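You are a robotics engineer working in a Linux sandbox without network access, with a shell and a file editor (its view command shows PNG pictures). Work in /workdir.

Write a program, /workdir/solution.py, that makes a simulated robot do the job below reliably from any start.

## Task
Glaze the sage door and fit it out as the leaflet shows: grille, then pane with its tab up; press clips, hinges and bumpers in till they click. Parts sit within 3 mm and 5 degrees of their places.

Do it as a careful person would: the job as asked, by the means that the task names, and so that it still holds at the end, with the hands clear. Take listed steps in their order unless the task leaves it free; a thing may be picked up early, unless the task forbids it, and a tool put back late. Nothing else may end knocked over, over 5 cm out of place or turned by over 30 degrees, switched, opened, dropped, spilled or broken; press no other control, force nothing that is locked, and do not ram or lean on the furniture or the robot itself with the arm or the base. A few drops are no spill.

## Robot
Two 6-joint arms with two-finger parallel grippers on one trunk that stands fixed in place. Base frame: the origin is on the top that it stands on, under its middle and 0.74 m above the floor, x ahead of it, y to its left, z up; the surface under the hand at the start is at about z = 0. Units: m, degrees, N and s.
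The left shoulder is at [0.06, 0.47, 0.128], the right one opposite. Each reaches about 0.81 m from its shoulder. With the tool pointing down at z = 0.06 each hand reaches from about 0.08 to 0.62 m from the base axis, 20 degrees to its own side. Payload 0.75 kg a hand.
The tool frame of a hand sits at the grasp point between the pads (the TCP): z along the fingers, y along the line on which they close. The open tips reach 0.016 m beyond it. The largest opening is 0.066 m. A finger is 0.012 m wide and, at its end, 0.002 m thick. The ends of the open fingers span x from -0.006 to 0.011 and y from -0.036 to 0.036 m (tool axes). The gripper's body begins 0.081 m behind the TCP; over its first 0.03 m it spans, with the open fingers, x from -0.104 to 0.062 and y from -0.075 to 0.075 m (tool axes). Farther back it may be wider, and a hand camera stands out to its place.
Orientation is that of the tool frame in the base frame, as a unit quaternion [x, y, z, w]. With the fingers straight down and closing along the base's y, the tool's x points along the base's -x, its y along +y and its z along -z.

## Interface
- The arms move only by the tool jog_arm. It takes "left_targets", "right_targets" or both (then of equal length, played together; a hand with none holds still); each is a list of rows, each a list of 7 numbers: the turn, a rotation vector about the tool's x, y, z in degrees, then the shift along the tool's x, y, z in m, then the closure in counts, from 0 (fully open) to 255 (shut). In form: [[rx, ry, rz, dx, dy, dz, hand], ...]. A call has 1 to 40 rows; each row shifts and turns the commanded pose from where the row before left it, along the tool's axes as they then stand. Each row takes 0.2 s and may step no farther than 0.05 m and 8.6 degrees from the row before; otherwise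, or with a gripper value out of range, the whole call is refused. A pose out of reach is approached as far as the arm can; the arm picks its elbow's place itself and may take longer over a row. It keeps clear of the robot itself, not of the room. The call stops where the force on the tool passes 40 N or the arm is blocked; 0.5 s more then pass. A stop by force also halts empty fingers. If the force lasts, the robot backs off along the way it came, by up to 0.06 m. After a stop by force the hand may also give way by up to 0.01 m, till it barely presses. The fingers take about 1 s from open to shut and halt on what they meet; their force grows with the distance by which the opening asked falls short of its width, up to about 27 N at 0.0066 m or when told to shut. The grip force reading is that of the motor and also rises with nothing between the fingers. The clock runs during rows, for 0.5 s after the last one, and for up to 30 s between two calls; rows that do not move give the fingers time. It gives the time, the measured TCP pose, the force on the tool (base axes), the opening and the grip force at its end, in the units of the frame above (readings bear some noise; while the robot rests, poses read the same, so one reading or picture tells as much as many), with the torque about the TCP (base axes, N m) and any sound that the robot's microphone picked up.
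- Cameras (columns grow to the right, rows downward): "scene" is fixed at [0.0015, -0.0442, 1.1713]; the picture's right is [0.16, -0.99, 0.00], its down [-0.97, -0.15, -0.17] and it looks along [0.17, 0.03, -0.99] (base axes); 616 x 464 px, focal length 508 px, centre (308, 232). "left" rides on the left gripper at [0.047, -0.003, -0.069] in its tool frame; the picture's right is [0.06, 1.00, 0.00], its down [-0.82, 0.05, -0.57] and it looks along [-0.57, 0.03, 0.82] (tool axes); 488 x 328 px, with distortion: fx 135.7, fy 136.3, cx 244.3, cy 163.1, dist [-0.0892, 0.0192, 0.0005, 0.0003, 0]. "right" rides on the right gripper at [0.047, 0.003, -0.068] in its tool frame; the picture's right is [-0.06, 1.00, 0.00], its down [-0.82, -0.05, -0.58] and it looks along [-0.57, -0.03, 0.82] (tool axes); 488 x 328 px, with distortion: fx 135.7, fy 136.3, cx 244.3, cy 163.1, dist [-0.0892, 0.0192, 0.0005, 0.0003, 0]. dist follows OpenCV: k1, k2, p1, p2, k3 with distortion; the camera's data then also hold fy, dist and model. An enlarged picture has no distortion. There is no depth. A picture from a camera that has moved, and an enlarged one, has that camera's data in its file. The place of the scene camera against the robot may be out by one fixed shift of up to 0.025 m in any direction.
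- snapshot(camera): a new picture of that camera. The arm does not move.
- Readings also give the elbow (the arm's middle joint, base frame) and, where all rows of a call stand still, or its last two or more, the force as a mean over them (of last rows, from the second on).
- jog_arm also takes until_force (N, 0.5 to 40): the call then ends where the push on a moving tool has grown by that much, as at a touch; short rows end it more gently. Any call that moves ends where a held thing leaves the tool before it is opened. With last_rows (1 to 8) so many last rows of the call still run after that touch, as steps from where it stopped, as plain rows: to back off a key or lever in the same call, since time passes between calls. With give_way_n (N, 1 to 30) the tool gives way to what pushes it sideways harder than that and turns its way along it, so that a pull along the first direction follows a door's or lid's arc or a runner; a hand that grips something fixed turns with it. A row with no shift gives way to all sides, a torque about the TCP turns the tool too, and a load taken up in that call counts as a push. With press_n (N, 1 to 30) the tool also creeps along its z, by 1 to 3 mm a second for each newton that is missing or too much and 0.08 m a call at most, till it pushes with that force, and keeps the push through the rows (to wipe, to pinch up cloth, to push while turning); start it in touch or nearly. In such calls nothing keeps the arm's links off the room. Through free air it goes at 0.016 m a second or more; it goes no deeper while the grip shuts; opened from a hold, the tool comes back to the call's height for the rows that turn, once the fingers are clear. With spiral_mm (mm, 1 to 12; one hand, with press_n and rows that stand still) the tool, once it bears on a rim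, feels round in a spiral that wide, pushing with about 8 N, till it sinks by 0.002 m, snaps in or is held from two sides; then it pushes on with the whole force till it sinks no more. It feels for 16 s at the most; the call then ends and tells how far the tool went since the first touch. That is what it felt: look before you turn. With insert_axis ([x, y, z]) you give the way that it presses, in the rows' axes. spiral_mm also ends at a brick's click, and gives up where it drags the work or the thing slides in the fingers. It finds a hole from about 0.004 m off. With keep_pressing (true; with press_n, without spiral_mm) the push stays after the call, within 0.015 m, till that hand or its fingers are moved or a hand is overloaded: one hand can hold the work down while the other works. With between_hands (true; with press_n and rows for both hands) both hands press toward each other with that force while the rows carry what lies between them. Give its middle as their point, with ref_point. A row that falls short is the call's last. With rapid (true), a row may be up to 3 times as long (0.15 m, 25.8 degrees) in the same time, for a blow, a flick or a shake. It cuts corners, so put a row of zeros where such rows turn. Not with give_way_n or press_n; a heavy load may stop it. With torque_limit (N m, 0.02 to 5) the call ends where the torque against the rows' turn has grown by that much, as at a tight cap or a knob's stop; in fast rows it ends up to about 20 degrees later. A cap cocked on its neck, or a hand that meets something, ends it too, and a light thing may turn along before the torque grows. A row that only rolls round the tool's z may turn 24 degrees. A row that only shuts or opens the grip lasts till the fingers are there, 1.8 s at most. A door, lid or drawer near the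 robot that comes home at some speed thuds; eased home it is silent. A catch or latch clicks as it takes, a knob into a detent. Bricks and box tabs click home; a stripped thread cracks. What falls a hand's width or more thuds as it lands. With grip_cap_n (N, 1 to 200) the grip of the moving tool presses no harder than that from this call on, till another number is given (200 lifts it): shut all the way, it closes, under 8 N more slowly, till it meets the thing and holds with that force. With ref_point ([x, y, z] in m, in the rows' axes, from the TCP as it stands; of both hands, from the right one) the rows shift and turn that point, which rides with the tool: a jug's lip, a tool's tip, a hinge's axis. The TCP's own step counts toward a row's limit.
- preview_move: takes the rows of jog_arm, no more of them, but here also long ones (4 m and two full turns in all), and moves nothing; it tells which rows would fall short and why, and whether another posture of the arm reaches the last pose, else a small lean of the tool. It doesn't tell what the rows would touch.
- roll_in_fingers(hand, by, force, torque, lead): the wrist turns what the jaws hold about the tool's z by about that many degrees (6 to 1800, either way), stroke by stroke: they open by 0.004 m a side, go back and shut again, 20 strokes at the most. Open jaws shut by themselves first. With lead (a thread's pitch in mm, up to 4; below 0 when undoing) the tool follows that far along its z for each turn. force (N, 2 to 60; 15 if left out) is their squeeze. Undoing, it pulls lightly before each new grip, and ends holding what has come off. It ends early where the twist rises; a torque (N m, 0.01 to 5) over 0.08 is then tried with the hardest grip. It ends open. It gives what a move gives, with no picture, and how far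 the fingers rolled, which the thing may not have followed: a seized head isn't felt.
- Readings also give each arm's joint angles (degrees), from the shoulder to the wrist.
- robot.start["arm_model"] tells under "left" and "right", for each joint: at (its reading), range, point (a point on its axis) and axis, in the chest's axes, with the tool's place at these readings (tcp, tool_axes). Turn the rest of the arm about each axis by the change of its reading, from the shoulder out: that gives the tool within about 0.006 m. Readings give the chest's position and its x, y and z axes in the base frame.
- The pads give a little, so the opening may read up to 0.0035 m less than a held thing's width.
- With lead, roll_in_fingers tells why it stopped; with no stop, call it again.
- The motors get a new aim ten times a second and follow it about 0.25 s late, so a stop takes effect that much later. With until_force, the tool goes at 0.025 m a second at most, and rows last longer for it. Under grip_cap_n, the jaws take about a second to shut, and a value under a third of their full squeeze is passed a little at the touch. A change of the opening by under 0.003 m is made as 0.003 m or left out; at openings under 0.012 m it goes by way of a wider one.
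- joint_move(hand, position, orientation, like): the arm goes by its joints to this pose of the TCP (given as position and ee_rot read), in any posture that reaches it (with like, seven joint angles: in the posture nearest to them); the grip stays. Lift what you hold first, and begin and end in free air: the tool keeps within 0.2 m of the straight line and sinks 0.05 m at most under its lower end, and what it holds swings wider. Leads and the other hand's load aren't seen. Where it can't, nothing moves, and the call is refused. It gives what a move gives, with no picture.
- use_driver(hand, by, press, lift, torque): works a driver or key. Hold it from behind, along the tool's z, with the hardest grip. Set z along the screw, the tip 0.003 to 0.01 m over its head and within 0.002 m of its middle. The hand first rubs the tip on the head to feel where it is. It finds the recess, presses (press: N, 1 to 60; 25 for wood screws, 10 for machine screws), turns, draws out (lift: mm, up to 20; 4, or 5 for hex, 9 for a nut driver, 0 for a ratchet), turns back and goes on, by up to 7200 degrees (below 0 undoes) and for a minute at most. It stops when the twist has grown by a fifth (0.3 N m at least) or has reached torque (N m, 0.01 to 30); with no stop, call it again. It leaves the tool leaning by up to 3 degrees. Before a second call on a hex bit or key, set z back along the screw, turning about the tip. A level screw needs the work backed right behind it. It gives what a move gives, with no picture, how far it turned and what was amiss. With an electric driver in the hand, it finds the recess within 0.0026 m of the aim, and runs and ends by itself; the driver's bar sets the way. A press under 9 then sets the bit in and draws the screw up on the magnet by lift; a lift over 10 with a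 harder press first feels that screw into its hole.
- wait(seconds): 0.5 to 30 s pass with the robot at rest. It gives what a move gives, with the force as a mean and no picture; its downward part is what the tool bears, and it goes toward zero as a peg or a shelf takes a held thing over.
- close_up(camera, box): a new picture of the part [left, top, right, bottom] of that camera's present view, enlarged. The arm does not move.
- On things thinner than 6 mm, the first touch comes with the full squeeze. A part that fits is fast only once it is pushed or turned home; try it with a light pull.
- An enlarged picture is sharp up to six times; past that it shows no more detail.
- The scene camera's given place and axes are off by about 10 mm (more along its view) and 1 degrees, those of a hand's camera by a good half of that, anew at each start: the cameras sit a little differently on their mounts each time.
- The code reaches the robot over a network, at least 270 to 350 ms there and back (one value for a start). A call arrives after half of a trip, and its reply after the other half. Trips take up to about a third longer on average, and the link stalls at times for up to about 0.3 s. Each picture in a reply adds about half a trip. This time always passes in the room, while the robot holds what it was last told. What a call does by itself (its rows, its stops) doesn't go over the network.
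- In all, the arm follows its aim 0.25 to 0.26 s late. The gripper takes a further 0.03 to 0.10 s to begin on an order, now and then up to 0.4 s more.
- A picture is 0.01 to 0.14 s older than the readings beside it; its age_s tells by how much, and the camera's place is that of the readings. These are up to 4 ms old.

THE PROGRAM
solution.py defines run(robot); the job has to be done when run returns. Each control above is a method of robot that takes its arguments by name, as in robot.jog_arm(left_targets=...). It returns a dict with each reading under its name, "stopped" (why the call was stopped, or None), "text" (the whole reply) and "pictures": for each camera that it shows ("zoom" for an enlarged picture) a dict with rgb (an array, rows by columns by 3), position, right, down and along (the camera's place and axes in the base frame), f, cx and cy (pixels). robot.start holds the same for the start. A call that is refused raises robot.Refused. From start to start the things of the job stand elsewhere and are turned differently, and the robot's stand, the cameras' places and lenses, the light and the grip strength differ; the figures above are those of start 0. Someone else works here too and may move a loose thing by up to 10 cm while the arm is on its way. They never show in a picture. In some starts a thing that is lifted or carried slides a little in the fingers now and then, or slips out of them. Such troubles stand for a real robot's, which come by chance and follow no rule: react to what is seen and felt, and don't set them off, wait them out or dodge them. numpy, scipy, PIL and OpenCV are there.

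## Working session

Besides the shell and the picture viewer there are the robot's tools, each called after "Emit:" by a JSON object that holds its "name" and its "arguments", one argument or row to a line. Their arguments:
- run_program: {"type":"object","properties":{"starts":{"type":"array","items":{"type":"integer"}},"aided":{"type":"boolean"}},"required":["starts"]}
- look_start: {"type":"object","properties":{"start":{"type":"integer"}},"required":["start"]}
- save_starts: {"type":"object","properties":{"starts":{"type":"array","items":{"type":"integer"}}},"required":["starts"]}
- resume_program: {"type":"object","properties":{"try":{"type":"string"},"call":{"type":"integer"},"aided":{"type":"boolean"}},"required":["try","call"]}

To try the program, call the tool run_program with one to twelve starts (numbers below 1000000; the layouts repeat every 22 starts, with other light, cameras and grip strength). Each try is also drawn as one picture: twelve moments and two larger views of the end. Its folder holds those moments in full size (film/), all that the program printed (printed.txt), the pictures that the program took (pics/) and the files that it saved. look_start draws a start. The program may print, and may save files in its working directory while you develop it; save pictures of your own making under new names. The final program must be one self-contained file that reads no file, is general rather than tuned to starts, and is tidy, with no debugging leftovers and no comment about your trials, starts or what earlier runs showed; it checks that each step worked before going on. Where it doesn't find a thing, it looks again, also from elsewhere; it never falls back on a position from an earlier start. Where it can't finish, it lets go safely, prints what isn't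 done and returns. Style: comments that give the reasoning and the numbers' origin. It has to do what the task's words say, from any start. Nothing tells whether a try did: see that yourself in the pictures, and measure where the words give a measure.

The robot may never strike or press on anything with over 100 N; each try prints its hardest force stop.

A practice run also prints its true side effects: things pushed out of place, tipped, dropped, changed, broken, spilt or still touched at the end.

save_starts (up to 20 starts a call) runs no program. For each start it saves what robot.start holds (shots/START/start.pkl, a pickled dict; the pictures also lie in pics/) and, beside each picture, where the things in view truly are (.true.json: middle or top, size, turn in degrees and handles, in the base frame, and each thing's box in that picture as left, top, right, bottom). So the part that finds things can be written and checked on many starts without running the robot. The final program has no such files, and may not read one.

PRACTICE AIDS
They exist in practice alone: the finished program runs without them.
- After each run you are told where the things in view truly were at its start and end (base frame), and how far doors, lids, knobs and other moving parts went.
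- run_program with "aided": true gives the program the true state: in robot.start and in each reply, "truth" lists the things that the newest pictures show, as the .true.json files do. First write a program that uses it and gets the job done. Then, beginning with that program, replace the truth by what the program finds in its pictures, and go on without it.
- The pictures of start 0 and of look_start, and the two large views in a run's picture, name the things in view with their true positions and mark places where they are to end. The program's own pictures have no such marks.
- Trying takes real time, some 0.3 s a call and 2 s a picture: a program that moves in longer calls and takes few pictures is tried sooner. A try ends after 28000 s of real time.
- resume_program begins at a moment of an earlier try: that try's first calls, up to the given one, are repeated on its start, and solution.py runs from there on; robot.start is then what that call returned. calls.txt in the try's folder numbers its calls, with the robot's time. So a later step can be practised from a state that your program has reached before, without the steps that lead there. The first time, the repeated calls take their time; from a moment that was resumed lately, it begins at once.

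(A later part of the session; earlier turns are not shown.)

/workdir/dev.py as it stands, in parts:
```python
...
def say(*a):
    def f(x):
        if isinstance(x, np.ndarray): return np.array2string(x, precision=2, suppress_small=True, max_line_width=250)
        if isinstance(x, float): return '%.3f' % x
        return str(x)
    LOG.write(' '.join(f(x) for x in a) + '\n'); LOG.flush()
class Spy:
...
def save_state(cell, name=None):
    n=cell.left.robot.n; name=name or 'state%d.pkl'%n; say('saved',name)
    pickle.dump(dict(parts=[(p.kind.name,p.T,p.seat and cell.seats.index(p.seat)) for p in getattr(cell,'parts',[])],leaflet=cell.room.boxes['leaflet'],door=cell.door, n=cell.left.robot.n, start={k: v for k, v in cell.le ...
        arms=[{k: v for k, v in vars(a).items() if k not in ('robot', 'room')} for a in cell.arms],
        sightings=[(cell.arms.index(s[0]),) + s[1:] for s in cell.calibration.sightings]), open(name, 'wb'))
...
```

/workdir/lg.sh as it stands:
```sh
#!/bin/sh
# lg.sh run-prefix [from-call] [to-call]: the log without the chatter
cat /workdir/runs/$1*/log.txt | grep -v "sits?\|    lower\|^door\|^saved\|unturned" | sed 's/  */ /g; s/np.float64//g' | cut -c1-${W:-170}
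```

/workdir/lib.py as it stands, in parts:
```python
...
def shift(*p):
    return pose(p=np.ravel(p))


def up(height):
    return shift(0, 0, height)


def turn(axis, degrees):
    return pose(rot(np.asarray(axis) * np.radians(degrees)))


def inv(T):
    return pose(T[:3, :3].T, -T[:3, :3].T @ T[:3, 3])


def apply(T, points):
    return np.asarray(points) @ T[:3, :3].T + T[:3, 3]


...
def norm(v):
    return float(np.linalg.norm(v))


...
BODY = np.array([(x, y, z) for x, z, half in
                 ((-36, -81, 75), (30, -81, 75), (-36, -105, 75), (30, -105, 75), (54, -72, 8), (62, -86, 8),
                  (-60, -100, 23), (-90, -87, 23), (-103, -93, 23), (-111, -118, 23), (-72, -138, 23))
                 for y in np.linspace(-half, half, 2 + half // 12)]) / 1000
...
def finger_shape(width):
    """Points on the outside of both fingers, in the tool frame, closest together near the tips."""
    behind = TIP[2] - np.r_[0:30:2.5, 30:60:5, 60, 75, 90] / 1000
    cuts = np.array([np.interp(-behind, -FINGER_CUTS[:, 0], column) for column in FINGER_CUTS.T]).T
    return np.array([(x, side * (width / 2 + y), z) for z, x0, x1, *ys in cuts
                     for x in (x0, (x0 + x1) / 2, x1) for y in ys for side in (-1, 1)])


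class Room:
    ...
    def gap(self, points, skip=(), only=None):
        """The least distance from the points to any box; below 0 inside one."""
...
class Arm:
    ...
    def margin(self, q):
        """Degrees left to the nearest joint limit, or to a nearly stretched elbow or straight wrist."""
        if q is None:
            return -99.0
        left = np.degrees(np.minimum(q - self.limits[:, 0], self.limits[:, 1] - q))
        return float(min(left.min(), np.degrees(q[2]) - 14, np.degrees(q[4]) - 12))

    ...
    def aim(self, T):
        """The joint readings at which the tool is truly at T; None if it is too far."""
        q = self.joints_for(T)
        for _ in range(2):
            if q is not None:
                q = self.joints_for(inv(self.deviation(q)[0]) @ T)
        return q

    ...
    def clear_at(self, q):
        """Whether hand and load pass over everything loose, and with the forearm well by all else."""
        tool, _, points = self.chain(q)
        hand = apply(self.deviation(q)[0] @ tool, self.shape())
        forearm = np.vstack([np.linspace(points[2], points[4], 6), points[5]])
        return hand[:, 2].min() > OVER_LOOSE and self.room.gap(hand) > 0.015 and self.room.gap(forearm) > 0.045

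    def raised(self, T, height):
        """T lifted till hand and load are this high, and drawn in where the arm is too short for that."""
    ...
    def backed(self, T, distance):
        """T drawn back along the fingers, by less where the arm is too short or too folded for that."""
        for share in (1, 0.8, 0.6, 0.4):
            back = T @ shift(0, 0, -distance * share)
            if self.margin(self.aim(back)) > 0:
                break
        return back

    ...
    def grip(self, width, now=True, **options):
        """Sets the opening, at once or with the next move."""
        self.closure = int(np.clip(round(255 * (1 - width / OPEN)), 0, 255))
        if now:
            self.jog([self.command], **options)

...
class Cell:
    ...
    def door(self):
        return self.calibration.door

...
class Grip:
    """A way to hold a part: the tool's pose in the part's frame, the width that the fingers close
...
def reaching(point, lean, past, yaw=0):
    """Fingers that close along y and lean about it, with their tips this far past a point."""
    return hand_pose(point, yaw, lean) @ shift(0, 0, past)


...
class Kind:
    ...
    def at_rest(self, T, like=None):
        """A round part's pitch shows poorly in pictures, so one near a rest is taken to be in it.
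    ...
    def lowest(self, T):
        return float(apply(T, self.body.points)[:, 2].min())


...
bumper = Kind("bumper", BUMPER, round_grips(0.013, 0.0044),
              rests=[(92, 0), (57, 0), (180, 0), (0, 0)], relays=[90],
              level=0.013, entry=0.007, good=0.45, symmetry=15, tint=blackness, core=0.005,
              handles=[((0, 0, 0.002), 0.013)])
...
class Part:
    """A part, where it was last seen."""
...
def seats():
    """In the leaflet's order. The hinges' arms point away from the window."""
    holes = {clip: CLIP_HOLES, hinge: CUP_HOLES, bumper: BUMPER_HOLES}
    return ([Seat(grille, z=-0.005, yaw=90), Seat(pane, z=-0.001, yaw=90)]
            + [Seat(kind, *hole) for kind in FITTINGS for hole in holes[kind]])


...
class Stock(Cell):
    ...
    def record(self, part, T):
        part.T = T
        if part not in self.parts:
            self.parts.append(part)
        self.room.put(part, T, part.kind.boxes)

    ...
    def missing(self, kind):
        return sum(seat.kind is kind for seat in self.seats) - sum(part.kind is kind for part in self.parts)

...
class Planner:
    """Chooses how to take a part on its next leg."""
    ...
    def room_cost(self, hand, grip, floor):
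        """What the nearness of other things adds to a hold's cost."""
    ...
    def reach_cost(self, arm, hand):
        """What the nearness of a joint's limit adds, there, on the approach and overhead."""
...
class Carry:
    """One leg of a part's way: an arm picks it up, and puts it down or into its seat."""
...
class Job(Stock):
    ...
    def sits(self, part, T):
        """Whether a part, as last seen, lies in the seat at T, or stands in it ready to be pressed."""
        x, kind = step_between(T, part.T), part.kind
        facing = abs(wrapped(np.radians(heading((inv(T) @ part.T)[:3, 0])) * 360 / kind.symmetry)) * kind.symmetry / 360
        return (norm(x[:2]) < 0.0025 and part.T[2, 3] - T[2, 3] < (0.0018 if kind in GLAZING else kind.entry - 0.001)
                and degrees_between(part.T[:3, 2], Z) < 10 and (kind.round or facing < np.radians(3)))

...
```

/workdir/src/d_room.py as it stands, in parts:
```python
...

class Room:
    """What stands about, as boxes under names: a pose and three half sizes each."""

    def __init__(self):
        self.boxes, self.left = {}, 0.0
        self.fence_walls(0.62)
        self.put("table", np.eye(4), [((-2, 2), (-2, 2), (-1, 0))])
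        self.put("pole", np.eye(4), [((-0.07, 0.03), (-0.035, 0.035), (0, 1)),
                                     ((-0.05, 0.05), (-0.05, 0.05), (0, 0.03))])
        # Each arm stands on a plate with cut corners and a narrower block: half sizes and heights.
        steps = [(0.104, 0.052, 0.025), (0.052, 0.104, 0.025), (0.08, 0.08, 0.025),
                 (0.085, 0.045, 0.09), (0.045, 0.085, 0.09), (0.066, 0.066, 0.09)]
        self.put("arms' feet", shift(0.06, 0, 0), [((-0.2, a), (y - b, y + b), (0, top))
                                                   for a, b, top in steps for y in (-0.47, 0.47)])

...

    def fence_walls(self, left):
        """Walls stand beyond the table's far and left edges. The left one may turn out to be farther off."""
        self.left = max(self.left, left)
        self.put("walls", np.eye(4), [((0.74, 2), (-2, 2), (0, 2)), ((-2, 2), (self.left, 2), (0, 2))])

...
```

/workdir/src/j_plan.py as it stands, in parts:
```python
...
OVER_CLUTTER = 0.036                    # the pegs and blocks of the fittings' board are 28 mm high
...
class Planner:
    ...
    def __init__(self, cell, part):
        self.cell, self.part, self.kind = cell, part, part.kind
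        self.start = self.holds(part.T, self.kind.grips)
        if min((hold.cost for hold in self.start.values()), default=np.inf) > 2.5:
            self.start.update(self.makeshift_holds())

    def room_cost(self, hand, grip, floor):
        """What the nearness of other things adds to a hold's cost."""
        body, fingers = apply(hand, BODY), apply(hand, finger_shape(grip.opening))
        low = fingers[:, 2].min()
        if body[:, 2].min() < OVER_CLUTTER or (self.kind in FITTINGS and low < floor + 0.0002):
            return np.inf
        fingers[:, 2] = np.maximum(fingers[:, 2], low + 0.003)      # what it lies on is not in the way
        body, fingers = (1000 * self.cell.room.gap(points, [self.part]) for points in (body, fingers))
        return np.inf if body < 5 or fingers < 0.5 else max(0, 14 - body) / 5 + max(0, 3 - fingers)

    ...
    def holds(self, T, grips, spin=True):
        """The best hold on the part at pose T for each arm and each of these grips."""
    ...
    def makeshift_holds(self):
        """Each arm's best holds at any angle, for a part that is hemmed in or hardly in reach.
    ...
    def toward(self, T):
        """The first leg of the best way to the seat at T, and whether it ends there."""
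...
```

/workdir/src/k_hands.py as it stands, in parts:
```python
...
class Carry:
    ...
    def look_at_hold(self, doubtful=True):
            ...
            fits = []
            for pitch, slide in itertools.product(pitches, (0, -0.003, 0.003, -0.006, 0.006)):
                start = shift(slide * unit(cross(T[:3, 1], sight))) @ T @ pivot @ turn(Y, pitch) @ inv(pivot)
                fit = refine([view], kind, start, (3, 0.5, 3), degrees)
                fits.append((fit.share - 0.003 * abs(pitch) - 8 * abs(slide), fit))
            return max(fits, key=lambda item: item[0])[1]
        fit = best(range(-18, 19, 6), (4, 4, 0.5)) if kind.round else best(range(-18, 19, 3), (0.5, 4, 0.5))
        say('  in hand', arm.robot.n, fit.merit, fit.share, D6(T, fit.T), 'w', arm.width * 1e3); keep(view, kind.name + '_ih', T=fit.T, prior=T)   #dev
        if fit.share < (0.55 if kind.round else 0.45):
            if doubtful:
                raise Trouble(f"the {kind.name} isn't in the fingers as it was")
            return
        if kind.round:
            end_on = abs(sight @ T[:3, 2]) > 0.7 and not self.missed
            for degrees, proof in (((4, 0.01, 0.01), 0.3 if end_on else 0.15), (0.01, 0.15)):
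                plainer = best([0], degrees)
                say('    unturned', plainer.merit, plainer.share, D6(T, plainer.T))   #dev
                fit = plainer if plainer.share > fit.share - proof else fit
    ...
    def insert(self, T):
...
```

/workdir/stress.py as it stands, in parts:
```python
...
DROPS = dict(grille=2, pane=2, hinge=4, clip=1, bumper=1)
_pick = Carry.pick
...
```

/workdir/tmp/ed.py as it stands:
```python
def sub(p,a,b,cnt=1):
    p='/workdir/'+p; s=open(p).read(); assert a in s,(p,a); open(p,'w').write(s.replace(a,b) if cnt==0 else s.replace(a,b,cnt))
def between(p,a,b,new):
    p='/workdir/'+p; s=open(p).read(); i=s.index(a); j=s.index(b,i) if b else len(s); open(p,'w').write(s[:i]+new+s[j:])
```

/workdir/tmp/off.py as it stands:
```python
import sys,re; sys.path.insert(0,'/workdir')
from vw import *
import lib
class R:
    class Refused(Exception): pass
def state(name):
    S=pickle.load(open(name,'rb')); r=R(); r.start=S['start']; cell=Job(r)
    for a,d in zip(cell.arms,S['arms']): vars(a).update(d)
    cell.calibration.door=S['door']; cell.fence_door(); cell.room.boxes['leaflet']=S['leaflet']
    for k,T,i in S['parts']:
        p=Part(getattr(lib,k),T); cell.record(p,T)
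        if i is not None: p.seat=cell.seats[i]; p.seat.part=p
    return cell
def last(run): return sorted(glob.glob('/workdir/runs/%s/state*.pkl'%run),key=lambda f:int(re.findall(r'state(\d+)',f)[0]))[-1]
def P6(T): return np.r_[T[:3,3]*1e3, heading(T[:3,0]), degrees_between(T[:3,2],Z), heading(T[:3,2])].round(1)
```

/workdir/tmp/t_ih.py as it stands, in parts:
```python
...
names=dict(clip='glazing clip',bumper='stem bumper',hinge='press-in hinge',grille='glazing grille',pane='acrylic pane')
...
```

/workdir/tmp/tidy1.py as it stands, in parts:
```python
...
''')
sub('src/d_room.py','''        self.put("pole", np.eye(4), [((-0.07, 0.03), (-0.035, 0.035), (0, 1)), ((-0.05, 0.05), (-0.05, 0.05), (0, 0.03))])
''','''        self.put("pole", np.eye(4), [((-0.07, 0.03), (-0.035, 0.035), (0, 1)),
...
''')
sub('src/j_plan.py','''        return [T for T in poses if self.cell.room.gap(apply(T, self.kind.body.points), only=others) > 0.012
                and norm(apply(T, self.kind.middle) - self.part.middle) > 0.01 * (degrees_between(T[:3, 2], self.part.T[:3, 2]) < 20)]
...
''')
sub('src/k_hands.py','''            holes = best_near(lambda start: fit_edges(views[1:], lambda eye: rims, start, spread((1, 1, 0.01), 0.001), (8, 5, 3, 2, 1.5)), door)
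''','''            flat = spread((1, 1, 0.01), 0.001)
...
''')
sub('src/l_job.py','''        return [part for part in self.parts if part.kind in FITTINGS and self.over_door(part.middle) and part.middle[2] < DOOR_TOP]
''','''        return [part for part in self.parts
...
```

View /workdir/tmp/a.png

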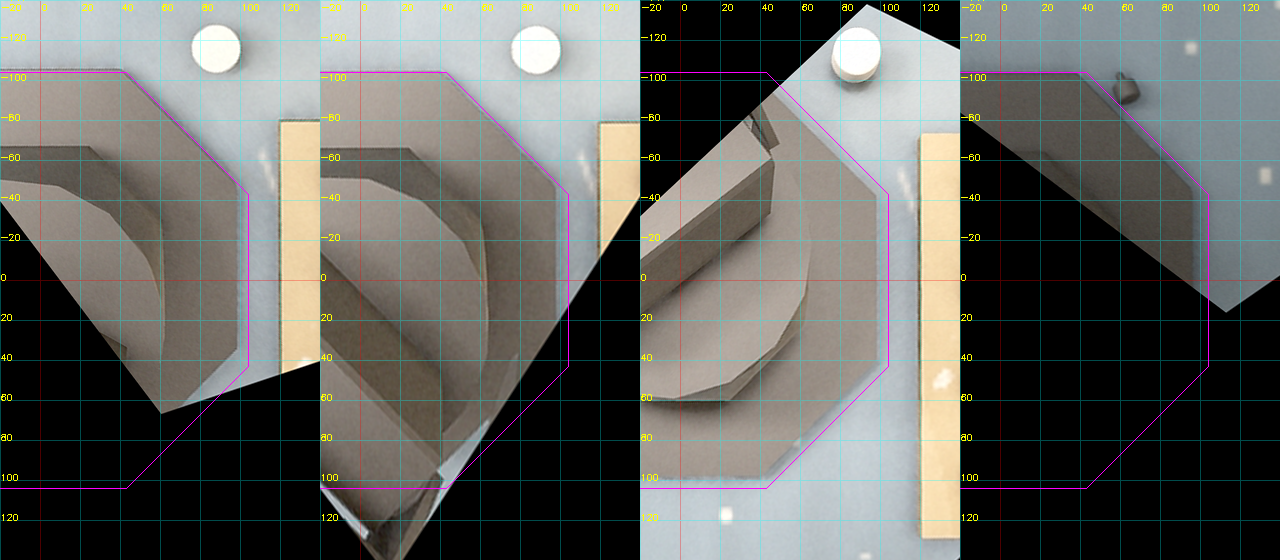

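```bash
cd /workdir && python3 - <<'EOF'
import sys; sys.path.insert(0,'/workdir/tmp')
from ed import sub, between
between('src/d_room.py','        # Each arm stands on a plate','    def fence_walls','''        # Each arm stands on an eight-sided plate and block, with a tail behind. Four crossed bars make an octagon.
        steps = [((-a, a), (-0.414 * a, 0.414 * a), (0, top)) for a, top in ((0.102, 0.022), (0.072, 0.09))]
        feet = [shift(0.06, y, 0) for y in (-0.47, 0.47)]
        self.boxes["arms' feet"] = (
            [bar for T in feet for degrees in range(0, 180, 45) for bar in placed(T @ turn(Z, degrees), steps)]
            + [tail for T in feet for tail in placed(T, [((-0.2, -0.03), (-0.085, 0.085), (0, 0.09))])])

    def put(self, name, T, boxes):
        self.boxes[name] = placed(T, boxes)

''')
sub('src/d_room.py','''class Room:
    """What stands about, as boxes under names: a pose and three half sizes each."""
''','''def placed(T, boxes):
    """From three ranges along the axes of pose T, each box's inverse pose and half sizes."""
    return [(inv(T @ shift(np.mean(ranges, 1))), np.ptp(ranges, axis=1) / 2) for ranges in boxes]


class Room:
    """What stands about, as boxes under names."""
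''')
sub('src/k_hands.py','''        if fit.share < (0.55 if kind.round else 0.45):
''','''        if max(fit.share, fit.merit) < (0.55 if kind.round else 0.45):
''')
EOF
./mk.sh; cd tmp; python3 t_145.py
```

```text
[122.9 375.3   6.   59.2  55.1  66.7]
0
gap of the part itself 0.0005496009717318451
 -60   10/ -6/-32    2/ -9/-32   -9/-14/-32  -20/-27/-32  -49/-28/-32 -103/-29/-32  -65/-22/-32  -40/-11/-32  -19/ -8/-32    1/ -6/-32   17/ -0/-32   15/ -0/-32
 -45    4/ -6/  6   -4/-10/  2  -14/-12/-16  -25/-29/-29 -192/-24/-28  -90/-30/-30  -56/-22/-22  -34/-11/-10  -15/ -9/  6    3/ -6/  6   10/ -1/  3    8/ -1/  6
 -30   -3/ -7/ 19   -9/ -9/ 11  -17/-13/-16  -25/-22/-22  -31/-17/-28  -51/-26/-43  -38/-21/-22  -24/-10/-14   -9/ -9/ 12    0/ -7/ 36    2/ -1/ 27    1/ -1/ 39
 -15   -9/ -8/ 14  -13/ -9/  8  -17/-14/ -3  -21/-12/-11  -24/ -6/-11  -23/-17/-11  -19/-13/-11  -14/-11/ -3  -10/ -9/ 14   -7/ -8/ 18   -6/ -1/ 16   -7/ -1/ 16
   0  -15/ -9/ 11  -15/-11/ 11  -15/-11/ 11  -15/-10/ 11  -15/ -4/ 11  -15/ -6/ 11  -15/-11/ 11  -15/-11/ 11  -15/-11/ 11  -14/ -9/  2  -14/ -3/  2  -14/ -4/  2
  15  -19/-11/  0  -15/-10/  0  -11/ -9/ 14   -8/ -9/ 19   -7/ -3/ 29   -8/ -3/ 21  -10/ -9/ 18  -13/ -9/  0  -17/-13/  0  -21/-10/ -7  -23/ -5/-14  -22/-13/-14
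  30  -35/-21/-15  -22/-11/ -4   -8/ -9/ 18   -1/ -7/ 33   -2/ -1/ 50    0/ -1/ 41   -3/ -7/ 18   -9/ -9/ 14  -17/-11/-15  -25/-20/-16  -30/-15/-27  -44/-25/-23
  45  -55/-21/-28  -33/-11/-14  -15/ -9/ 15    3/ -6/ 31   -3/ -1/ 31   -0/ -1/ 31    3/ -6/ 31   -5/ -9/ 11  -14/-14/-14  -25/-27/-29 -192/-22/-30  -87/-29/-28
  60  -65/-21/-22  -39/-11/-10  -18/ -9/  6    1/ -6/  6   -3/ -0/  6   -2/ -0/  6    2/ -6/  6    1/-11/  6  -10/-14/-16  -21/-29/-29  -48/-27/-29 -102/-30/-30
```

```bash
cd /workdir/tmp && cat > t_145b.py <<'EOF'
from off import *
cell=state(last('040_start145')); part=[p for p in cell.parts if not p.seat][0]
pl=Planner(cell,part)
T=bumper.at_rest(part.T); pt=apply(T,(0,0,.002)); arm=cell.left
print(pt, bumper.lowest(T), P6(T))
for tilt in (-50,-45,-40,-30):
  for side in (-1,0,1):
    hand=shift(pt)@turn(Z,315)@reaching((0,0,0),tilt,.0035)@shift(.003*side,0,0)
    g=Grip(hand,0,.013); f=apply(hand,finger_shape(g.opening)); low=f[:,2].min(); f[:,2]=np.maximum(f[:,2],low+.003)
    print(tilt,side,[round(arm.margin(arm.aim(H))) for H in (hand,hand@shift(0,0,-.04),up(.03)@hand)],'low %.1f fingers %.1f body %.1f bodyz %.1f'%(low*1e3,1e3*cell.room.gap(f,[part]),1e3*cell.room.gap(apply(hand,BODY),[part]),1e3*apply(hand,BODY)[:,2].min()), pl.reach_cost(arm,hand),pl.room_cost(hand,g,bumper.lowest(T)))
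EOF
python3 t_145b.py
```

```text
[0.12 0.38 0.01] 0.0007292674563721584 [122.9 375.2   6.1  66.7  57.   66.7]
-50 -1 [12, 19, 13] low -1.1 fingers 1.9 body -9.0 bodyz -9.0 0.0 inf
-50 0 [12, 19, 13] low 1.2 fingers 3.0 body -6.7 bodyz -6.7 0.03764987669598589 inf
-50 1 [12, 19, 12] low 3.5 fingers 1.0 body -4.7 bodyz -4.4 0.11459901151780301 inf
-45 -1 [10, 17, 11] low -0.9 fingers 2.1 body 4.3 bodyz 4.3 0.43295228231245453 inf
-45 0 [10, 16, 10] low 1.2 fingers 2.8 body 6.4 bodyz 6.4 0.5133049789604225 inf
-45 1 [9, 16, 10] low 3.3 fingers 0.7 body 8.5 bodyz 8.5 0.5926726511895251 inf
-40 -1 [7, 14, 9] low -0.6 fingers 2.4 body 10.9 bodyz 17.5 0.9210925931633851 inf
-40 0 [7, 14, 8] low 1.3 fingers 2.8 body 13.3 bodyz 19.4 1.003629831882381 inf
-40 1 [7, 13, 8] low 3.3 fingers 0.5 body 15.8 bodyz 21.4 1.0851977220201565 inf
-30 -1 [2, 9, 4] low 0.2 fingers 3.2 body 32.6 bodyz 43.7 1.9365903514764624 inf
-30 0 [2, 8, 4] low 1.7 fingers 2.8 body 34.8 bodyz 45.2 inf 0.2210049380088175
-30 1 [2, 8, 4] low 3.2 fingers 0.2 body 37.1 bodyz 46.7 inf inf
```

```bash
cd /workdir && python3 - <<'EOF'
import sys; sys.path.insert(0,'/workdir/tmp')
from ed import sub, between
sub('src/j_plan.py','''        self.cell, self.part, self.kind = cell, part, part.kind
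        self.start = self.holds(part.T, self.kind.grips)
        if min((hold.cost for hold in self.start.values()), default=np.inf) > 2.5:
            self.start.update(self.makeshift_holds())
''','''        self.cell, self.part, self.kind = cell, part, part.kind
        self.headroom = OVER_CLUTTER    # how high the hand's body stays over the table
        self.start = self.holds(part.T, self.kind.grips)
        if min((hold.cost for hold in self.start.values()), default=np.inf) > 2.5:
            self.start.update(self.makeshift_holds())
        if not self.start:              # as a last resort it comes lower, slowly enough to feel a peg
            self.headroom = 0.012
            self.start = self.makeshift_holds()
''')
sub('src/j_plan.py','body[:, 2].min() < OVER_CLUTTER or','body[:, 2].min() < self.headroom or')
EOF
./mk.sh; cd tmp; cat >> t_145b.py <<'EOF'
print(len(pl.start)); c,a,b,l=pl.toward(cell.door@cell.seats[-1].T); print(c,a.cost,b.cost,l,P6(a.T@a.grip.pose),P6(b.T))
arm=a.arm; hand=a.T@a.grip.pose
for d in (.07,.03,.012): print(d,arm.margin(arm.aim(arm.backed(hand,d))), arm.clear_at(arm.aim(arm.raised(arm.backed(hand,d),.075))), arm.clear_at(arm.aim(arm.raised(arm.backed(hand,d),.15))))
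EOF
python3 t_145b.py | tail -5; cd ..; W=170 ./lg.sh 040_start146 | grep "examined\|^scan.*(0.[5-9]\|SEAT" | head -40
```

```text
1
20.015884627891452 7.6252724606380395 5.744362167253411 False [131.  369.3  14.4 135.  140.  135. ] [298.2 122.5  55.6  -0.9  92.   90.3]
0.07 19.006627967494975 True True
0.03 11.944940145437974 True True
0.012 8.980411566608462 True True
scan 58 [0.35 0.42 0.01] [('grille', (0.82), 398, 361, 29), ('pane', (0.99), 385, 537, 24)]
 examined pane [(1.0, 0.99), (0.99, 1.0)] [ 385.3 536.5 24.7 4.6 0.7 -155.6]
 examined grille [(0.85, 0.93), (0.93, 0.85)] [ 398.6 360.6 29.3 4.6 0.1 -101.8]
scan 69 [ 0.3 -0.25 0.01] [('clip', (0.77), 359, -319, 15), ('clip', (0.71), 245, -189, 12), ('bumper', (0.76), 395, -325, 13)]
 examined clip [((0.9), (0.77)), ((0.77), (0.9))] [ 358.6 -318.5 17.7 0.2 1.8 -122.3]
 examined bumper [((0.8), (0.79)), ((0.8), (0.79))] [ 394.8 -324.2 15.4 -141.2 91.6 71.2]
 examined clip [((0.92), (0.77)), ((0.76), (0.9))] [ 244.7 -188.3 8.6 -1. 1.9 -112.3]
scan 85 [ 0.46 -0.24 0.01] [('clip', (0.73), 457, -196, 14), ('hinge', (0.44), 582, -261, 5)]
 examined clip [((0.7), (0.61)), ((0.61), (0.69))] [ 457.1 -196. 12.9 29.7 94.4 -73.1]
scan 91 [ 0.28 -0.42 0.01] [('clip', (0.79), 370, -400, 15)]
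 examined clip [((0.91), (0.83)), ((0.81), (0.89))] [ 369.9 -400.4 17.6 -0.4 2.3 -118.4]
scan 97 [ 0.1 -0.24 0.01] [('hinge', (0.64), 31, -306, 16), ('hinge', (0.31), 217, -378, 10), ('bumper', (0.39), 80, -157, 12), ('bumper', (0.38), 159, -95, 14)]
 examined hinge [(0.72, 0.77), (0.78, 0.68)] [ 31.2 -306.2 17.2 -10.2 19.8 -7.4]
scan 109 [ 0.1 -0.06 0.01] [('hinge', (0.72), 166, -92, 12), ('bumper', (0.4), 81, -153, 11), ('bumper', (0.37), 177, -85, 12), ('bumper', (0.38), 157, -96, 12), ('bumper
 examined hinge [(0.66, 0.66), (0.67, 0.69)] [167. -91.5 17. 92.5 22.1 120.4]
 examined bumper [((0.64), (0.63)), ((0.63), (0.63))] [ 83.6 -155.5 5.9 -101.6 91.6 152.3]
SEAT grille [0. 0.]
 examined grille [(0.88, 0.92), (0.93, 0.88)] [338.4 48.5 45.1 90.1 0.1 143.7]
 examined grille [(0.89, 0.91), (0.91, 0.89)] [338.5 48.5 45.1 90.1 0.1 150.9]
 examined grille [(0.88, 0.93), (0.93, 0.89)] [338.5 48.7 45.1 90.2 0. 106.8]
 examined grille [(0.83, 0.91), (0.91, 0.83)] [340.1 47. 45.1 90.2 0.3 14.7]
SEAT pane [0. 0.]
 examined pane [(0.99, 0.94), (0.94, 0.98)] [ 340.3 47. 49.1 90.2 0.3 -141.7]
SEAT clip [79.5 0. ]
SEAT clip [ 0. 124.5]
SEAT clip [ 0. -124.5]
SEAT clip [-79.5 0. ]
SEAT hinge [ 97.5 100. ]
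 examined hinge [(0.7, 0.64), (0.65, 0.7)] [289.9 -44.8 65.1 55.8 19.7 39.2]
SEAT hinge [ 97.5 -100. ]
 examined hinge [(0.76, 0.79), (0.81, 0.72)] [286.7 -8.7 64.9 -66.9 21.3 -55.1]
SEAT bumper [-103. 148.]
SEAT bumper [-103. -148.]
 examined bumper [((0.81), (0.74)), ((0.75), (0.81))] [ 303.8 -28.3 55.1 -112.4 91.6 88.6]
```

```bash
cd /workdir && ls runs/040_start148/film | tail -4; cat stress.py stress2.py
```

```text
08_671s.png
09_834s.png
10_982s.png
11_1153s.png
# ---- forced drops, to practise the recovery
import random
DROPS = dict(grille=2, pane=2, hinge=4, clip=1, bumper=1)
_pick = Carry.pick
def _pick2(s):
    _pick(s); r = s.arm.robot
    if not hasattr(Spy, 'rng'): Spy.rng = random.Random(int(abs(r.start['right_position'][0]) * 1e4))
    if DROPS[s.kind.name] and (s.kind not in (clip, bumper) or Spy.rng.random() < .3):
        DROPS[s.kind.name] -= 1; Spy.drop = Spy.rng.random()
Carry.pick = _pick2
Spy.drop = None
_get = Spy.__getattr__
def _get2(s, name):
    call = _get(s, name)
    if name != 'jog_arm': return call
    def jog(**k):
        key = next(a for a in k if a.endswith('targets')); rows = k[key]
        if Spy.drop is None or len(rows) < 6: return call(**k)
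        n = int(1 + Spy.drop * (len(rows) - 4)); Spy.drop = None
        w = s.last[key.replace('targets', 'width')]; opened = int(255 * (1 - (w + .012) / OPEN))
        rows = rows[:n] + [r[:6] + [opened] for r in rows[n:n + 2]] + [[0] * 6 + [opened]] * 3
        call(**{key: rows[:40]}); r = call(**{key: [[0] * 6 + [255]]})
        say('DROPPED', s.n, r[key.replace('targets', 'position')], r.get('heard'))
        r['stopped'] = 'stopped in row 1 (x hand): the held thing left the tool; forced'
        return r
    return jog
Spy.__getattr__ = _get2
# ---- tumbled hinges, to practise the righting
_adv = Job.advance
TODO = [3]
def _adv2(s, seat):
    if seat.kind in (clip, bumper) and s.seats.index(seat) not in (3,):
        seat.part = Part(seat.kind, np.eye(4)); return
    if seat.kind is hinge and TODO[0] == 3:
        TODO[0] = 0
        rng = random.Random(int(abs(s.left.robot.start['right_position'][0]) * 1e4))
        for rolls in [(115, -115)] + [(178,)] * (rng.random() < .5):
            best = None
            for part in [p for p in s.parts if p.kind is hinge]:
                if rolls == (178,) and part.T[2, 2] > 0: continue
                P = Planner(s, part); start = P.holds(part.T, WING_GRIPS)
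                for roll in rolls:
                    for T in P.relays(PANE_SPOTS, roll):
                        l = leg(start, P.holds(T, {g for _, g in start}))
                        if l[0] < np.inf and (best is None or l[0] < best[0]): best = (*l, part)
            say('TUMBLE', rolls, best and best[0])
            if best:
                s.carry(best[3], best[1], best[2], False); s.forget(best[3]); s.find([hinge], s.lost)
        DROPS['hinge'] = 3
    return _adv(s, seat)
Job.advance = _adv2
DROPS.update(grille=0, pane=0, hinge=0, clip=0, bumper=0)
```

```bash
cd /workdir && sed 's/  */ /g; s/np.float64//g' runs/040_start146/log.txt | awk '/SEAT grille/{f=1} /SEAT pane/{f=0} f' | grep "sits\|door \|laid\|felt\|LEG\|examined\|lined" | cut -c1-130; grep "^door" runs/040_start146/log.txt | sed 's/  */ /g' | cut -c1-110 | tail -18; grep -c . runs/040_start146/log.txt; grep "SEAT\|saved" runs/040_start146/log.txt | tr '\n' ' '
```

```text
 sits? grille [313.65 -57.79 -15.71 0.06 -0.09 -85.38] 85.383
LEG grille left 141 costs 0.000 0.000 [ 398.6 360.6 29.3 4.6 0.1 -101.8] tilts [0, 0] w 0.014 to [340.7 47. 45. 90. 0. 0. ] True
 door 156 0.938 76 [-0.55 -0.36 0.2 ]
 lined up 158 [ 0.7 -1.26 16.52 -0.07 -0.07 0.23]
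 laid 159 [-0.49 -1.2 5.77 -0.33 0.46 0.12]
 felt 161 [ 1.15 1.47 -1.46 -0.18 1.19 0.02]
 examined grille [(0.88, 0.92), (0.93, 0.88)] [338.4 48.5 45.1 90.1 0.1 143.7]
 sits? grille [ 1.51 2.22 0.13 -0.07 0.05 0.15] 0.146
LEG grille left 167 costs 0.000 0.000 [338.4 48.5 45.1 90.1 0.1 143.7] tilts [0, 0] w 0.014 to [340.7 47. 45. 90. 0. 0. ] True
 door 181 0.909 50 [-1.14 0.35 -0.08]
 lined up 183 [ 0.52 -1.54 17.99 -0.29 0.11 0.11]
 laid 185 [-0.65 -1.22 6.03 -0.55 0.65 0.15]
 felt 187 [ 0.51 0.85 -1.21 -0.65 1.49 0.13]
 examined grille [(0.89, 0.91), (0.91, 0.89)] [338.5 48.5 45.1 90.1 0.1 150.9]
 sits? grille [ 1.52 2.2 0.13 -0.06 0.03 0.18] 0.177
LEG grille left 193 costs 0.000 0.000 [338.5 48.5 45.1 90.1 0.1 150.9] tilts [0, 0] w 0.014 to [340.7 47. 45. 90. 0. 0. ] True
 door 208 0.876 85 [-0.98 0.24 0.1 ]
 lined up 210 [-0.67 -0.14 19.47 -0.21 0.06 -0.03]
 laid 211 [-1.48 -0.16 6.23 -0.24 0.48 -0.31]
 felt 213 [ 0.89 0.96 -0.37 -1.14 1.08 -0.05]
 examined grille [(0.88, 0.93), (0.93, 0.89)] [338.5 48.7 45.1 90.2 0. 106.8]
 sits? grille [ 1.7 2.16 0.14 -0.01 0.03 0.21] 0.214
LEG grille left 219 costs 0.000 0.000 [338.5 48.7 45.1 90.2 0. 106.8] tilts [0, 0] w 0.014 to [340.7 47. 45. 90. 0. 0. ] True
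 door 234 0.887 86 [-0.92 0.43 0.05]
 lined up 236 [-0.03 -0.02 19.24 -0.11 0.22 0.15]
 laid 239 [-1.02 -0.46 0.04 -0.13 0.49 -0.13]
 examined grille [(0.83, 0.91), (0.91, 0.83)] [340.1 47. 45.1 90.2 0.3 14.7]
 sits? grille [-0.01 0.59 0.09 0.26 0.07 0.2 ] 0.203
door left 18 share 0.998 441 mm [6.06 0.85 2.84] deg [-0.94 5.95 3.36]
door left 20 share 0.979 474 mm [-0.08 -0.86 0.06] deg [-0.17 0. -0.01]
door left 22 share 0.955 383 mm [ 0.28 -0.03 0.25] deg [-0.12 0.12 0.05]
door left 24 share 0.997 314 mm [-1.07 -0.6 0.21] deg [-0.14 -0.09 -0.06]
door left 26 share 0.996 256 mm [-0.22 0.15 -0.03] deg [ 0.03 -0.1 0.05]
door left 28 share 0.972 388 mm [ 0.27 1.14 -0.51] deg [ 0.2 -0.06 0.09]
door left 30 share 0.984 313 mm [-0.26 -0.44 0.02] deg [-0.03 0.05 0.12]
door left 32 share 0.957 495 mm [-0.39 -0.46 0.42] deg [ 0.1 0.04 -0.18]
door left 34 share 0.978 350 mm [ 0.34 -0.19 -0.17] deg [-0.01 0.11 0.04]
door right 37 share 0.940 363 mm [-20.24 -11.81 -4.04] deg [-0.52 -0.4 -4.85]
door right 39 share 0.994 471 mm [-0.15 -0.11 -0.48] deg [-0.34 -0.15 -0.05]
door right 41 share 0.951 390 mm [ 0.35 -0.38 0.33] deg [-0.14 0.33 -0.11]
door right 43 share 0.994 346 mm [-0.01 0.5 0.4 ] deg [ 0.16 -0.13 -0.05]
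door right 45 share 0.987 296 mm [-0.11 -0.31 0.12] deg [ 0.17 -0.14 -0.08]
door right 47 share 0.927 371 mm [ 0.33 -0.58 -0.2 ] deg [-0.12 -0.13 -0.06]
door right 49 share 0.965 250 mm [ 0.3 -0.59 0.37] deg [ 0.1 0.08 -0.02]
door right 51 share 0.917 461 mm [-0.28 -0.05 -0.3 ] deg [-0.09 0.03 0.05]
door right 53 share 0.978 407 mm [-0.01 -0.12 0.02] deg [ 0.08 0.02 -0.05]
607
saved state55.pkl SEAT grille [0. 0.] saved state141.pkl SEAT pane [0. 0.] saved state245.pkl SEAT clip [79.5  0. ] saved state270.pkl SEAT clip [  0.  124.5] saved state301.pkl SEAT clip [   0.  -124.5] saved state334.pkl SEAT clip [-79.5   0. ] saved state378.pkl SEAT hinge [ 97.5 100. ] saved state408.pkl SEAT hinge [  97.5 -100. ] saved state467.pkl SEAT bumper [-103.  148.] saved state550.pkl SEAT bumper [-103. -148.] saved state631.pkl 
```

View /workdir/runs/040_start148/film/11_1153s.png

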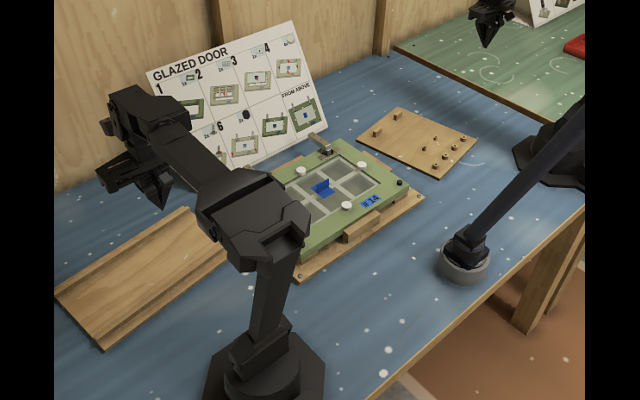

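```bash
cd /workdir && sed 's/  */ /g; s/np.float64//g' runs/040_start146/log.txt | awk '/SEAT bumper/{f=1} f' | grep "sits\|LEG\|examined\|SEAT\|before press\|push\| in [0-9]" | cut -c1-150 | head -40; python3 - <<'EOF'
import glob,re
import numpy as np
# how often did a part that had just gone in fail the "sits" test?
n=0;bad=[]
for f in sorted(glob.glob('/workdir/runs/0[34][0239]_start*/log.txt')):
    L=open(f).read().splitlines()
    for i,l in enumerate(L):
        if l.startswith('  in ') and 'hand' not in l:
            n+=1
            rest=[]
            for m in L[i+1:]:
                if m.startswith(('SEAT','LEG','  before press')): break
                rest.append(m)
            else: m=''
            if m.startswith('LEG'):
                s=[np.array(re.findall(r'-?\d+\.\d*',r.split('[')[1].split(']')[0]),float) for r in rest if 'sits?' in r]
                s=min(s,key=lambda x:np.hypot(*x[:2]))
                bad.append((f.split('/')[3],m.split()[1],s[:5].round(1).tolist()))
print(n,len(bad)); [print(b) for b in bad]
EOF
```

```text
SEAT bumper [-103. 148.]
 sits? bumper [ 157.37 -519.17 -34.55 -55.61 79.12 55.43] 6.197
 sits? bumper [-153.98 -350.58 -44.12 -114.15 34.16 113.67] 3.417
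LEG bumper right 550 costs 0.856 2.864 [ 394.8 -324.2 15.5 -108.8 92. 71.2] tilts [37, 55] w 0.013 to [237.7 195. 50. 105. 0. 0. ] True
 in 621 [ 1.06 -1.5 1.15 -0.44 -1.28 -0.24]
 sits? bumper [ 0.29 0.22 0.67 0.84 -1.2 104.95] 0.042
 before press left 626 0.000 0.867 [ 1.06 0.24 0.97 -0.94 0.86 0.02]
 push 24 629 [-3.47 0.06 16.31] [238.81 195.21 58.7 ] snap
SEAT bumper [-103. -148.]
 sits? bumper [-153.98 -54.58 -44.12 -114.15 34.16 113.67] 3.417
LEG bumper right 631 costs 0.834 0.681 [ 83.6 -155.5 5.9 152.3 92. 152.3] tilts [33, 33] w 0.013 to [305.6 -29.9 55.6 90. 92. 90. ] False
 examined bumper [((0.81), (0.74)), ((0.75), (0.81))] [ 303.8 -28.3 55.1 -112.4 91.6 88.6]
 sits? bumper [ 66.19 72.71 5.06 -69.17 71.6 67.98] 7.366
LEG bumper left 654 costs 0.856 1.891 [303.8 -28.3 55.1 -91.4 92. 88.6] tilts [37, 55] w 0.013 to [ 237.6 -101. 50. -120. 0. 0. ] True
 in 732 [ 0.41 0.78 1.67 0.72 -0.58 -0.13]
 sits? bumper [ -1.11 -0.23 1.78 -0.3 -1.07 -120.27] 0.273
 before press right 737 0.000 0.902 [-0.09 0.54 -0.24 0.59 0.88 0.04]
 push 24 740 [-0.31 -1.05 16.64] [ 236.49 -101.95 58.72] snap
463 7
('032_start72', 'pane', [1.8, 2.0, 0.3, -0.3, -0.2])
('039_start136', 'bumper', [-2.6, -0.2, 0.3, 0.1, -0.1])
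('039_start141', 'grille', [1.3, 2.2, 0.2, -0.0, 0.1])
('040_start146', 'grille', [1.5, 2.2, 0.1, -0.1, 0.0])
('040_start146', 'grille', [1.5, 2.2, 0.1, -0.1, 0.0])
('040_start146', 'grille', [1.7, 2.2, 0.1, -0.0, 0.0])
('040_start152', 'clip', [-1.2, 2.8, 0.3, -0.1, -1.2])
```

```bash
cd /workdir && sed 's/  */ /g; s/np.float64//g' runs/040_start146/log.txt | awk '/SEAT bumper/{f=1} f' | grep "LEG\|peck\|hole\|door \|in hand\| down\|unturned" | cut -c1-110 | sed -n '1,26p'; python3 - <<'EOF'
import glob,re,collections
st=collections.defaultdict(list)
for f in sorted(glob.glob('/workdir/runs/0[34][09]_start*/log.txt')):
    kind=None;c=0
    for l in open(f):
        if l.startswith('LEG'):
            if c: st[kind].append(c)
            kind=l.split()[1]; c=0
        if l.startswith('  peck'): c+=1
    if c: st[kind].append(c)
for k,v in st.items(): print(k,sorted(collections.Counter(v).items()))
EOF
```

```text
LEG bumper right 550 costs 0.856 2.864 [ 394.8 -324.2 15.5 -108.8 92. 71.2] tilts [37, 55] w 0.013 to [237.7 1
 in hand 562 0.664 0.763 [ 0.06 -0.23 -0.24 -0.72 -0.62 -0. ] w 11.300
 unturned 0.655 0.746 [-0.21 -0.22 -0.2 -0.66 -0. -0. ]
 unturned 0.639 0.712 [-0.26 -0.24 -0.17 -0. -0. 0. ]
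 in hand 564 0.602 0.712 [ 0.43 -0.1 -0.11 -0.63 -0.78 -0. ] w 11.300
 unturned 0.586 0.695 [ 0.07 -0.1 -0.04 -0.45 -0. 0. ]
 unturned 0.578 0.678 [ 0.15 -0.12 -0.05 -0. -0. 0. ]
 door 566 0.919 91 [-0.83 -0.99 -0.89]
 hole 0.917 11 [-0.78 -1.05 -0.89]
 peck 571 [ 0.24 0.21 -0.57] [-0.27 -0.69 0.23] [-0.3 -1.8 1.1] 
 peck 575 [0.79 0.18 0.5 ] [-0.51 -0.62 -0.01] [-1.5 -4.2 -0.3] 
 peck 578 [0.79 1.31 1.75] [-0.35 -0.76 0.19] [1.5 2. 0.9] 
 peck 581 [0.73 1.94 2.59] [-0.26 -0.88 0.16] [0.5 2.3 0.4] 
 peck 584 [0.5 1.14 2.46] [-0.32 -0.87 -0.07] [0.9 2. 0.6] 
 peck 588 [0.78 0.99 0.34] [-0.72 -0.77 -0.02] [ 0.5 -0.5 1.4] 
 peck 593 [2.14 0.4 1. ] [-0.74 -1.1 0.09] [ 0.1 0.6 -0.2] 
 in hand 596 0.599 0.695 [ 0.12 0.3 0.3 -0.2 -0.7 -0. ] w 11.300
 unturned 0.605 0.712 [-0.23 0.31 0.36 -0.27 -0. -0. ]
 unturned 0.598 0.695 [-0.09 0.29 0.34 -0. -0. 0. ]
 door 598 0.966 86 [-0.86 -1.19 -0.47]
 hole 1.000 12 [-0.88 -1.19 -0.47]
 peck 602 [-0. 1.13 -0.14] [-0.1 -0.55 -0.08] [-1.7 -3.4 1.3] 
 peck 605 [ 0.64 0.51 -0.13] [-0.44 -0.61 0.01] [-0.6 0.6 -0.4] 
 peck 608 [-0.89 1.1 -0.11] [-0.16 -0.65 0.17] [-0.6 0.1 2. ] 
 peck 611 [-0.41 -0.18 -0.33] [-0.09 -0.73 -0.16] [-0.8 -2.6 0.5] 
 peck 614 [1.35 1.15 0.13] [-0.11 -0.81 0.02] [-0.2 0.4 0.4] 
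bumper [(1, 31), (2, 10), (3, 2), (5, 1), (9, 1), (13, 1), (14, 1)]
clip [(1, 67), (2, 16), (3, 2), (4, 4), (5, 2), (6, 2), (9, 1), (11, 1), (12, 1)]
hinge [(1, 30), (2, 12), (6, 1), (7, 1), (8, 2)]
```

```bash
cd /workdir && python3 - <<'EOF'
import sys; sys.path.insert(0,'/workdir/tmp')
from ed import sub, between
sub('src/l_job.py','''        """Whether a part, as last seen, lies in the seat at T, or stands in it ready to be pressed."""
''','''        """Whether a part, as last seen, lies in the seat at T, or stands in it ready to be pressed.

        Its height tells that, as only the seat lets it down so far. Sideways, the door's play
        in its jig (1.5 mm) adds to the part's own and to the calibration's error."""
''')
sub('src/l_job.py','''        return (norm(x[:2]) < 0.0025 and part.T[2, 3]''','''        return (norm(x[:2]) < 0.0042 and part.T[2, 3]''')
EOF
cat > stress3.py <<'EOF'
# ---- many dropped clips and bumpers
DROPS.update(grille=0, pane=0, hinge=1, clip=3, bumper=4)
def _pick3(s):
    _pick(s); r = s.arm.robot; r.cap = 4200
    if not hasattr(Spy, 'rng'): Spy.rng = random.Random(int(abs(r.start['right_position'][0]) * 1e4))
    if DROPS[s.kind.name] and Spy.rng.random() < (.7 if s.kind is bumper else .5):
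        DROPS[s.kind.name] -= 1; Spy.drop = Spy.rng.random()
Carry.pick = _pick3
_persist = Job.persist
def _persist3(s, what, step, *a, until=None):
    try: return _persist(s, what, step, *a, until=until)
    except DeadEnd as e:
        if not what.startswith('fitting'): raise
        seat = a[0]; say('GIVEN UP', seat.kind.name, e); print('GIVEN UP', seat.kind.name, e); save_state(s)
        free = [p for p in s.parts if p.kind is seat.kind and not p.seat]
        if s.missing(seat.kind):
            p = Part(seat.kind, shift(2, 2, 0)); s.record(p, p.T)
        else: p = free[0]
        seat.part, p.seat = p, seat
Job.persist = _persist3
_print = print
def print(*a):
    if not str(a[0]).startswith('Trying'): _print(*a)
EOF
python3 build.py dev.py stress.py stress3.py expr.py; awk 'length>120{print FNR": "$0}' lib.py
```

```text
(no output)
```

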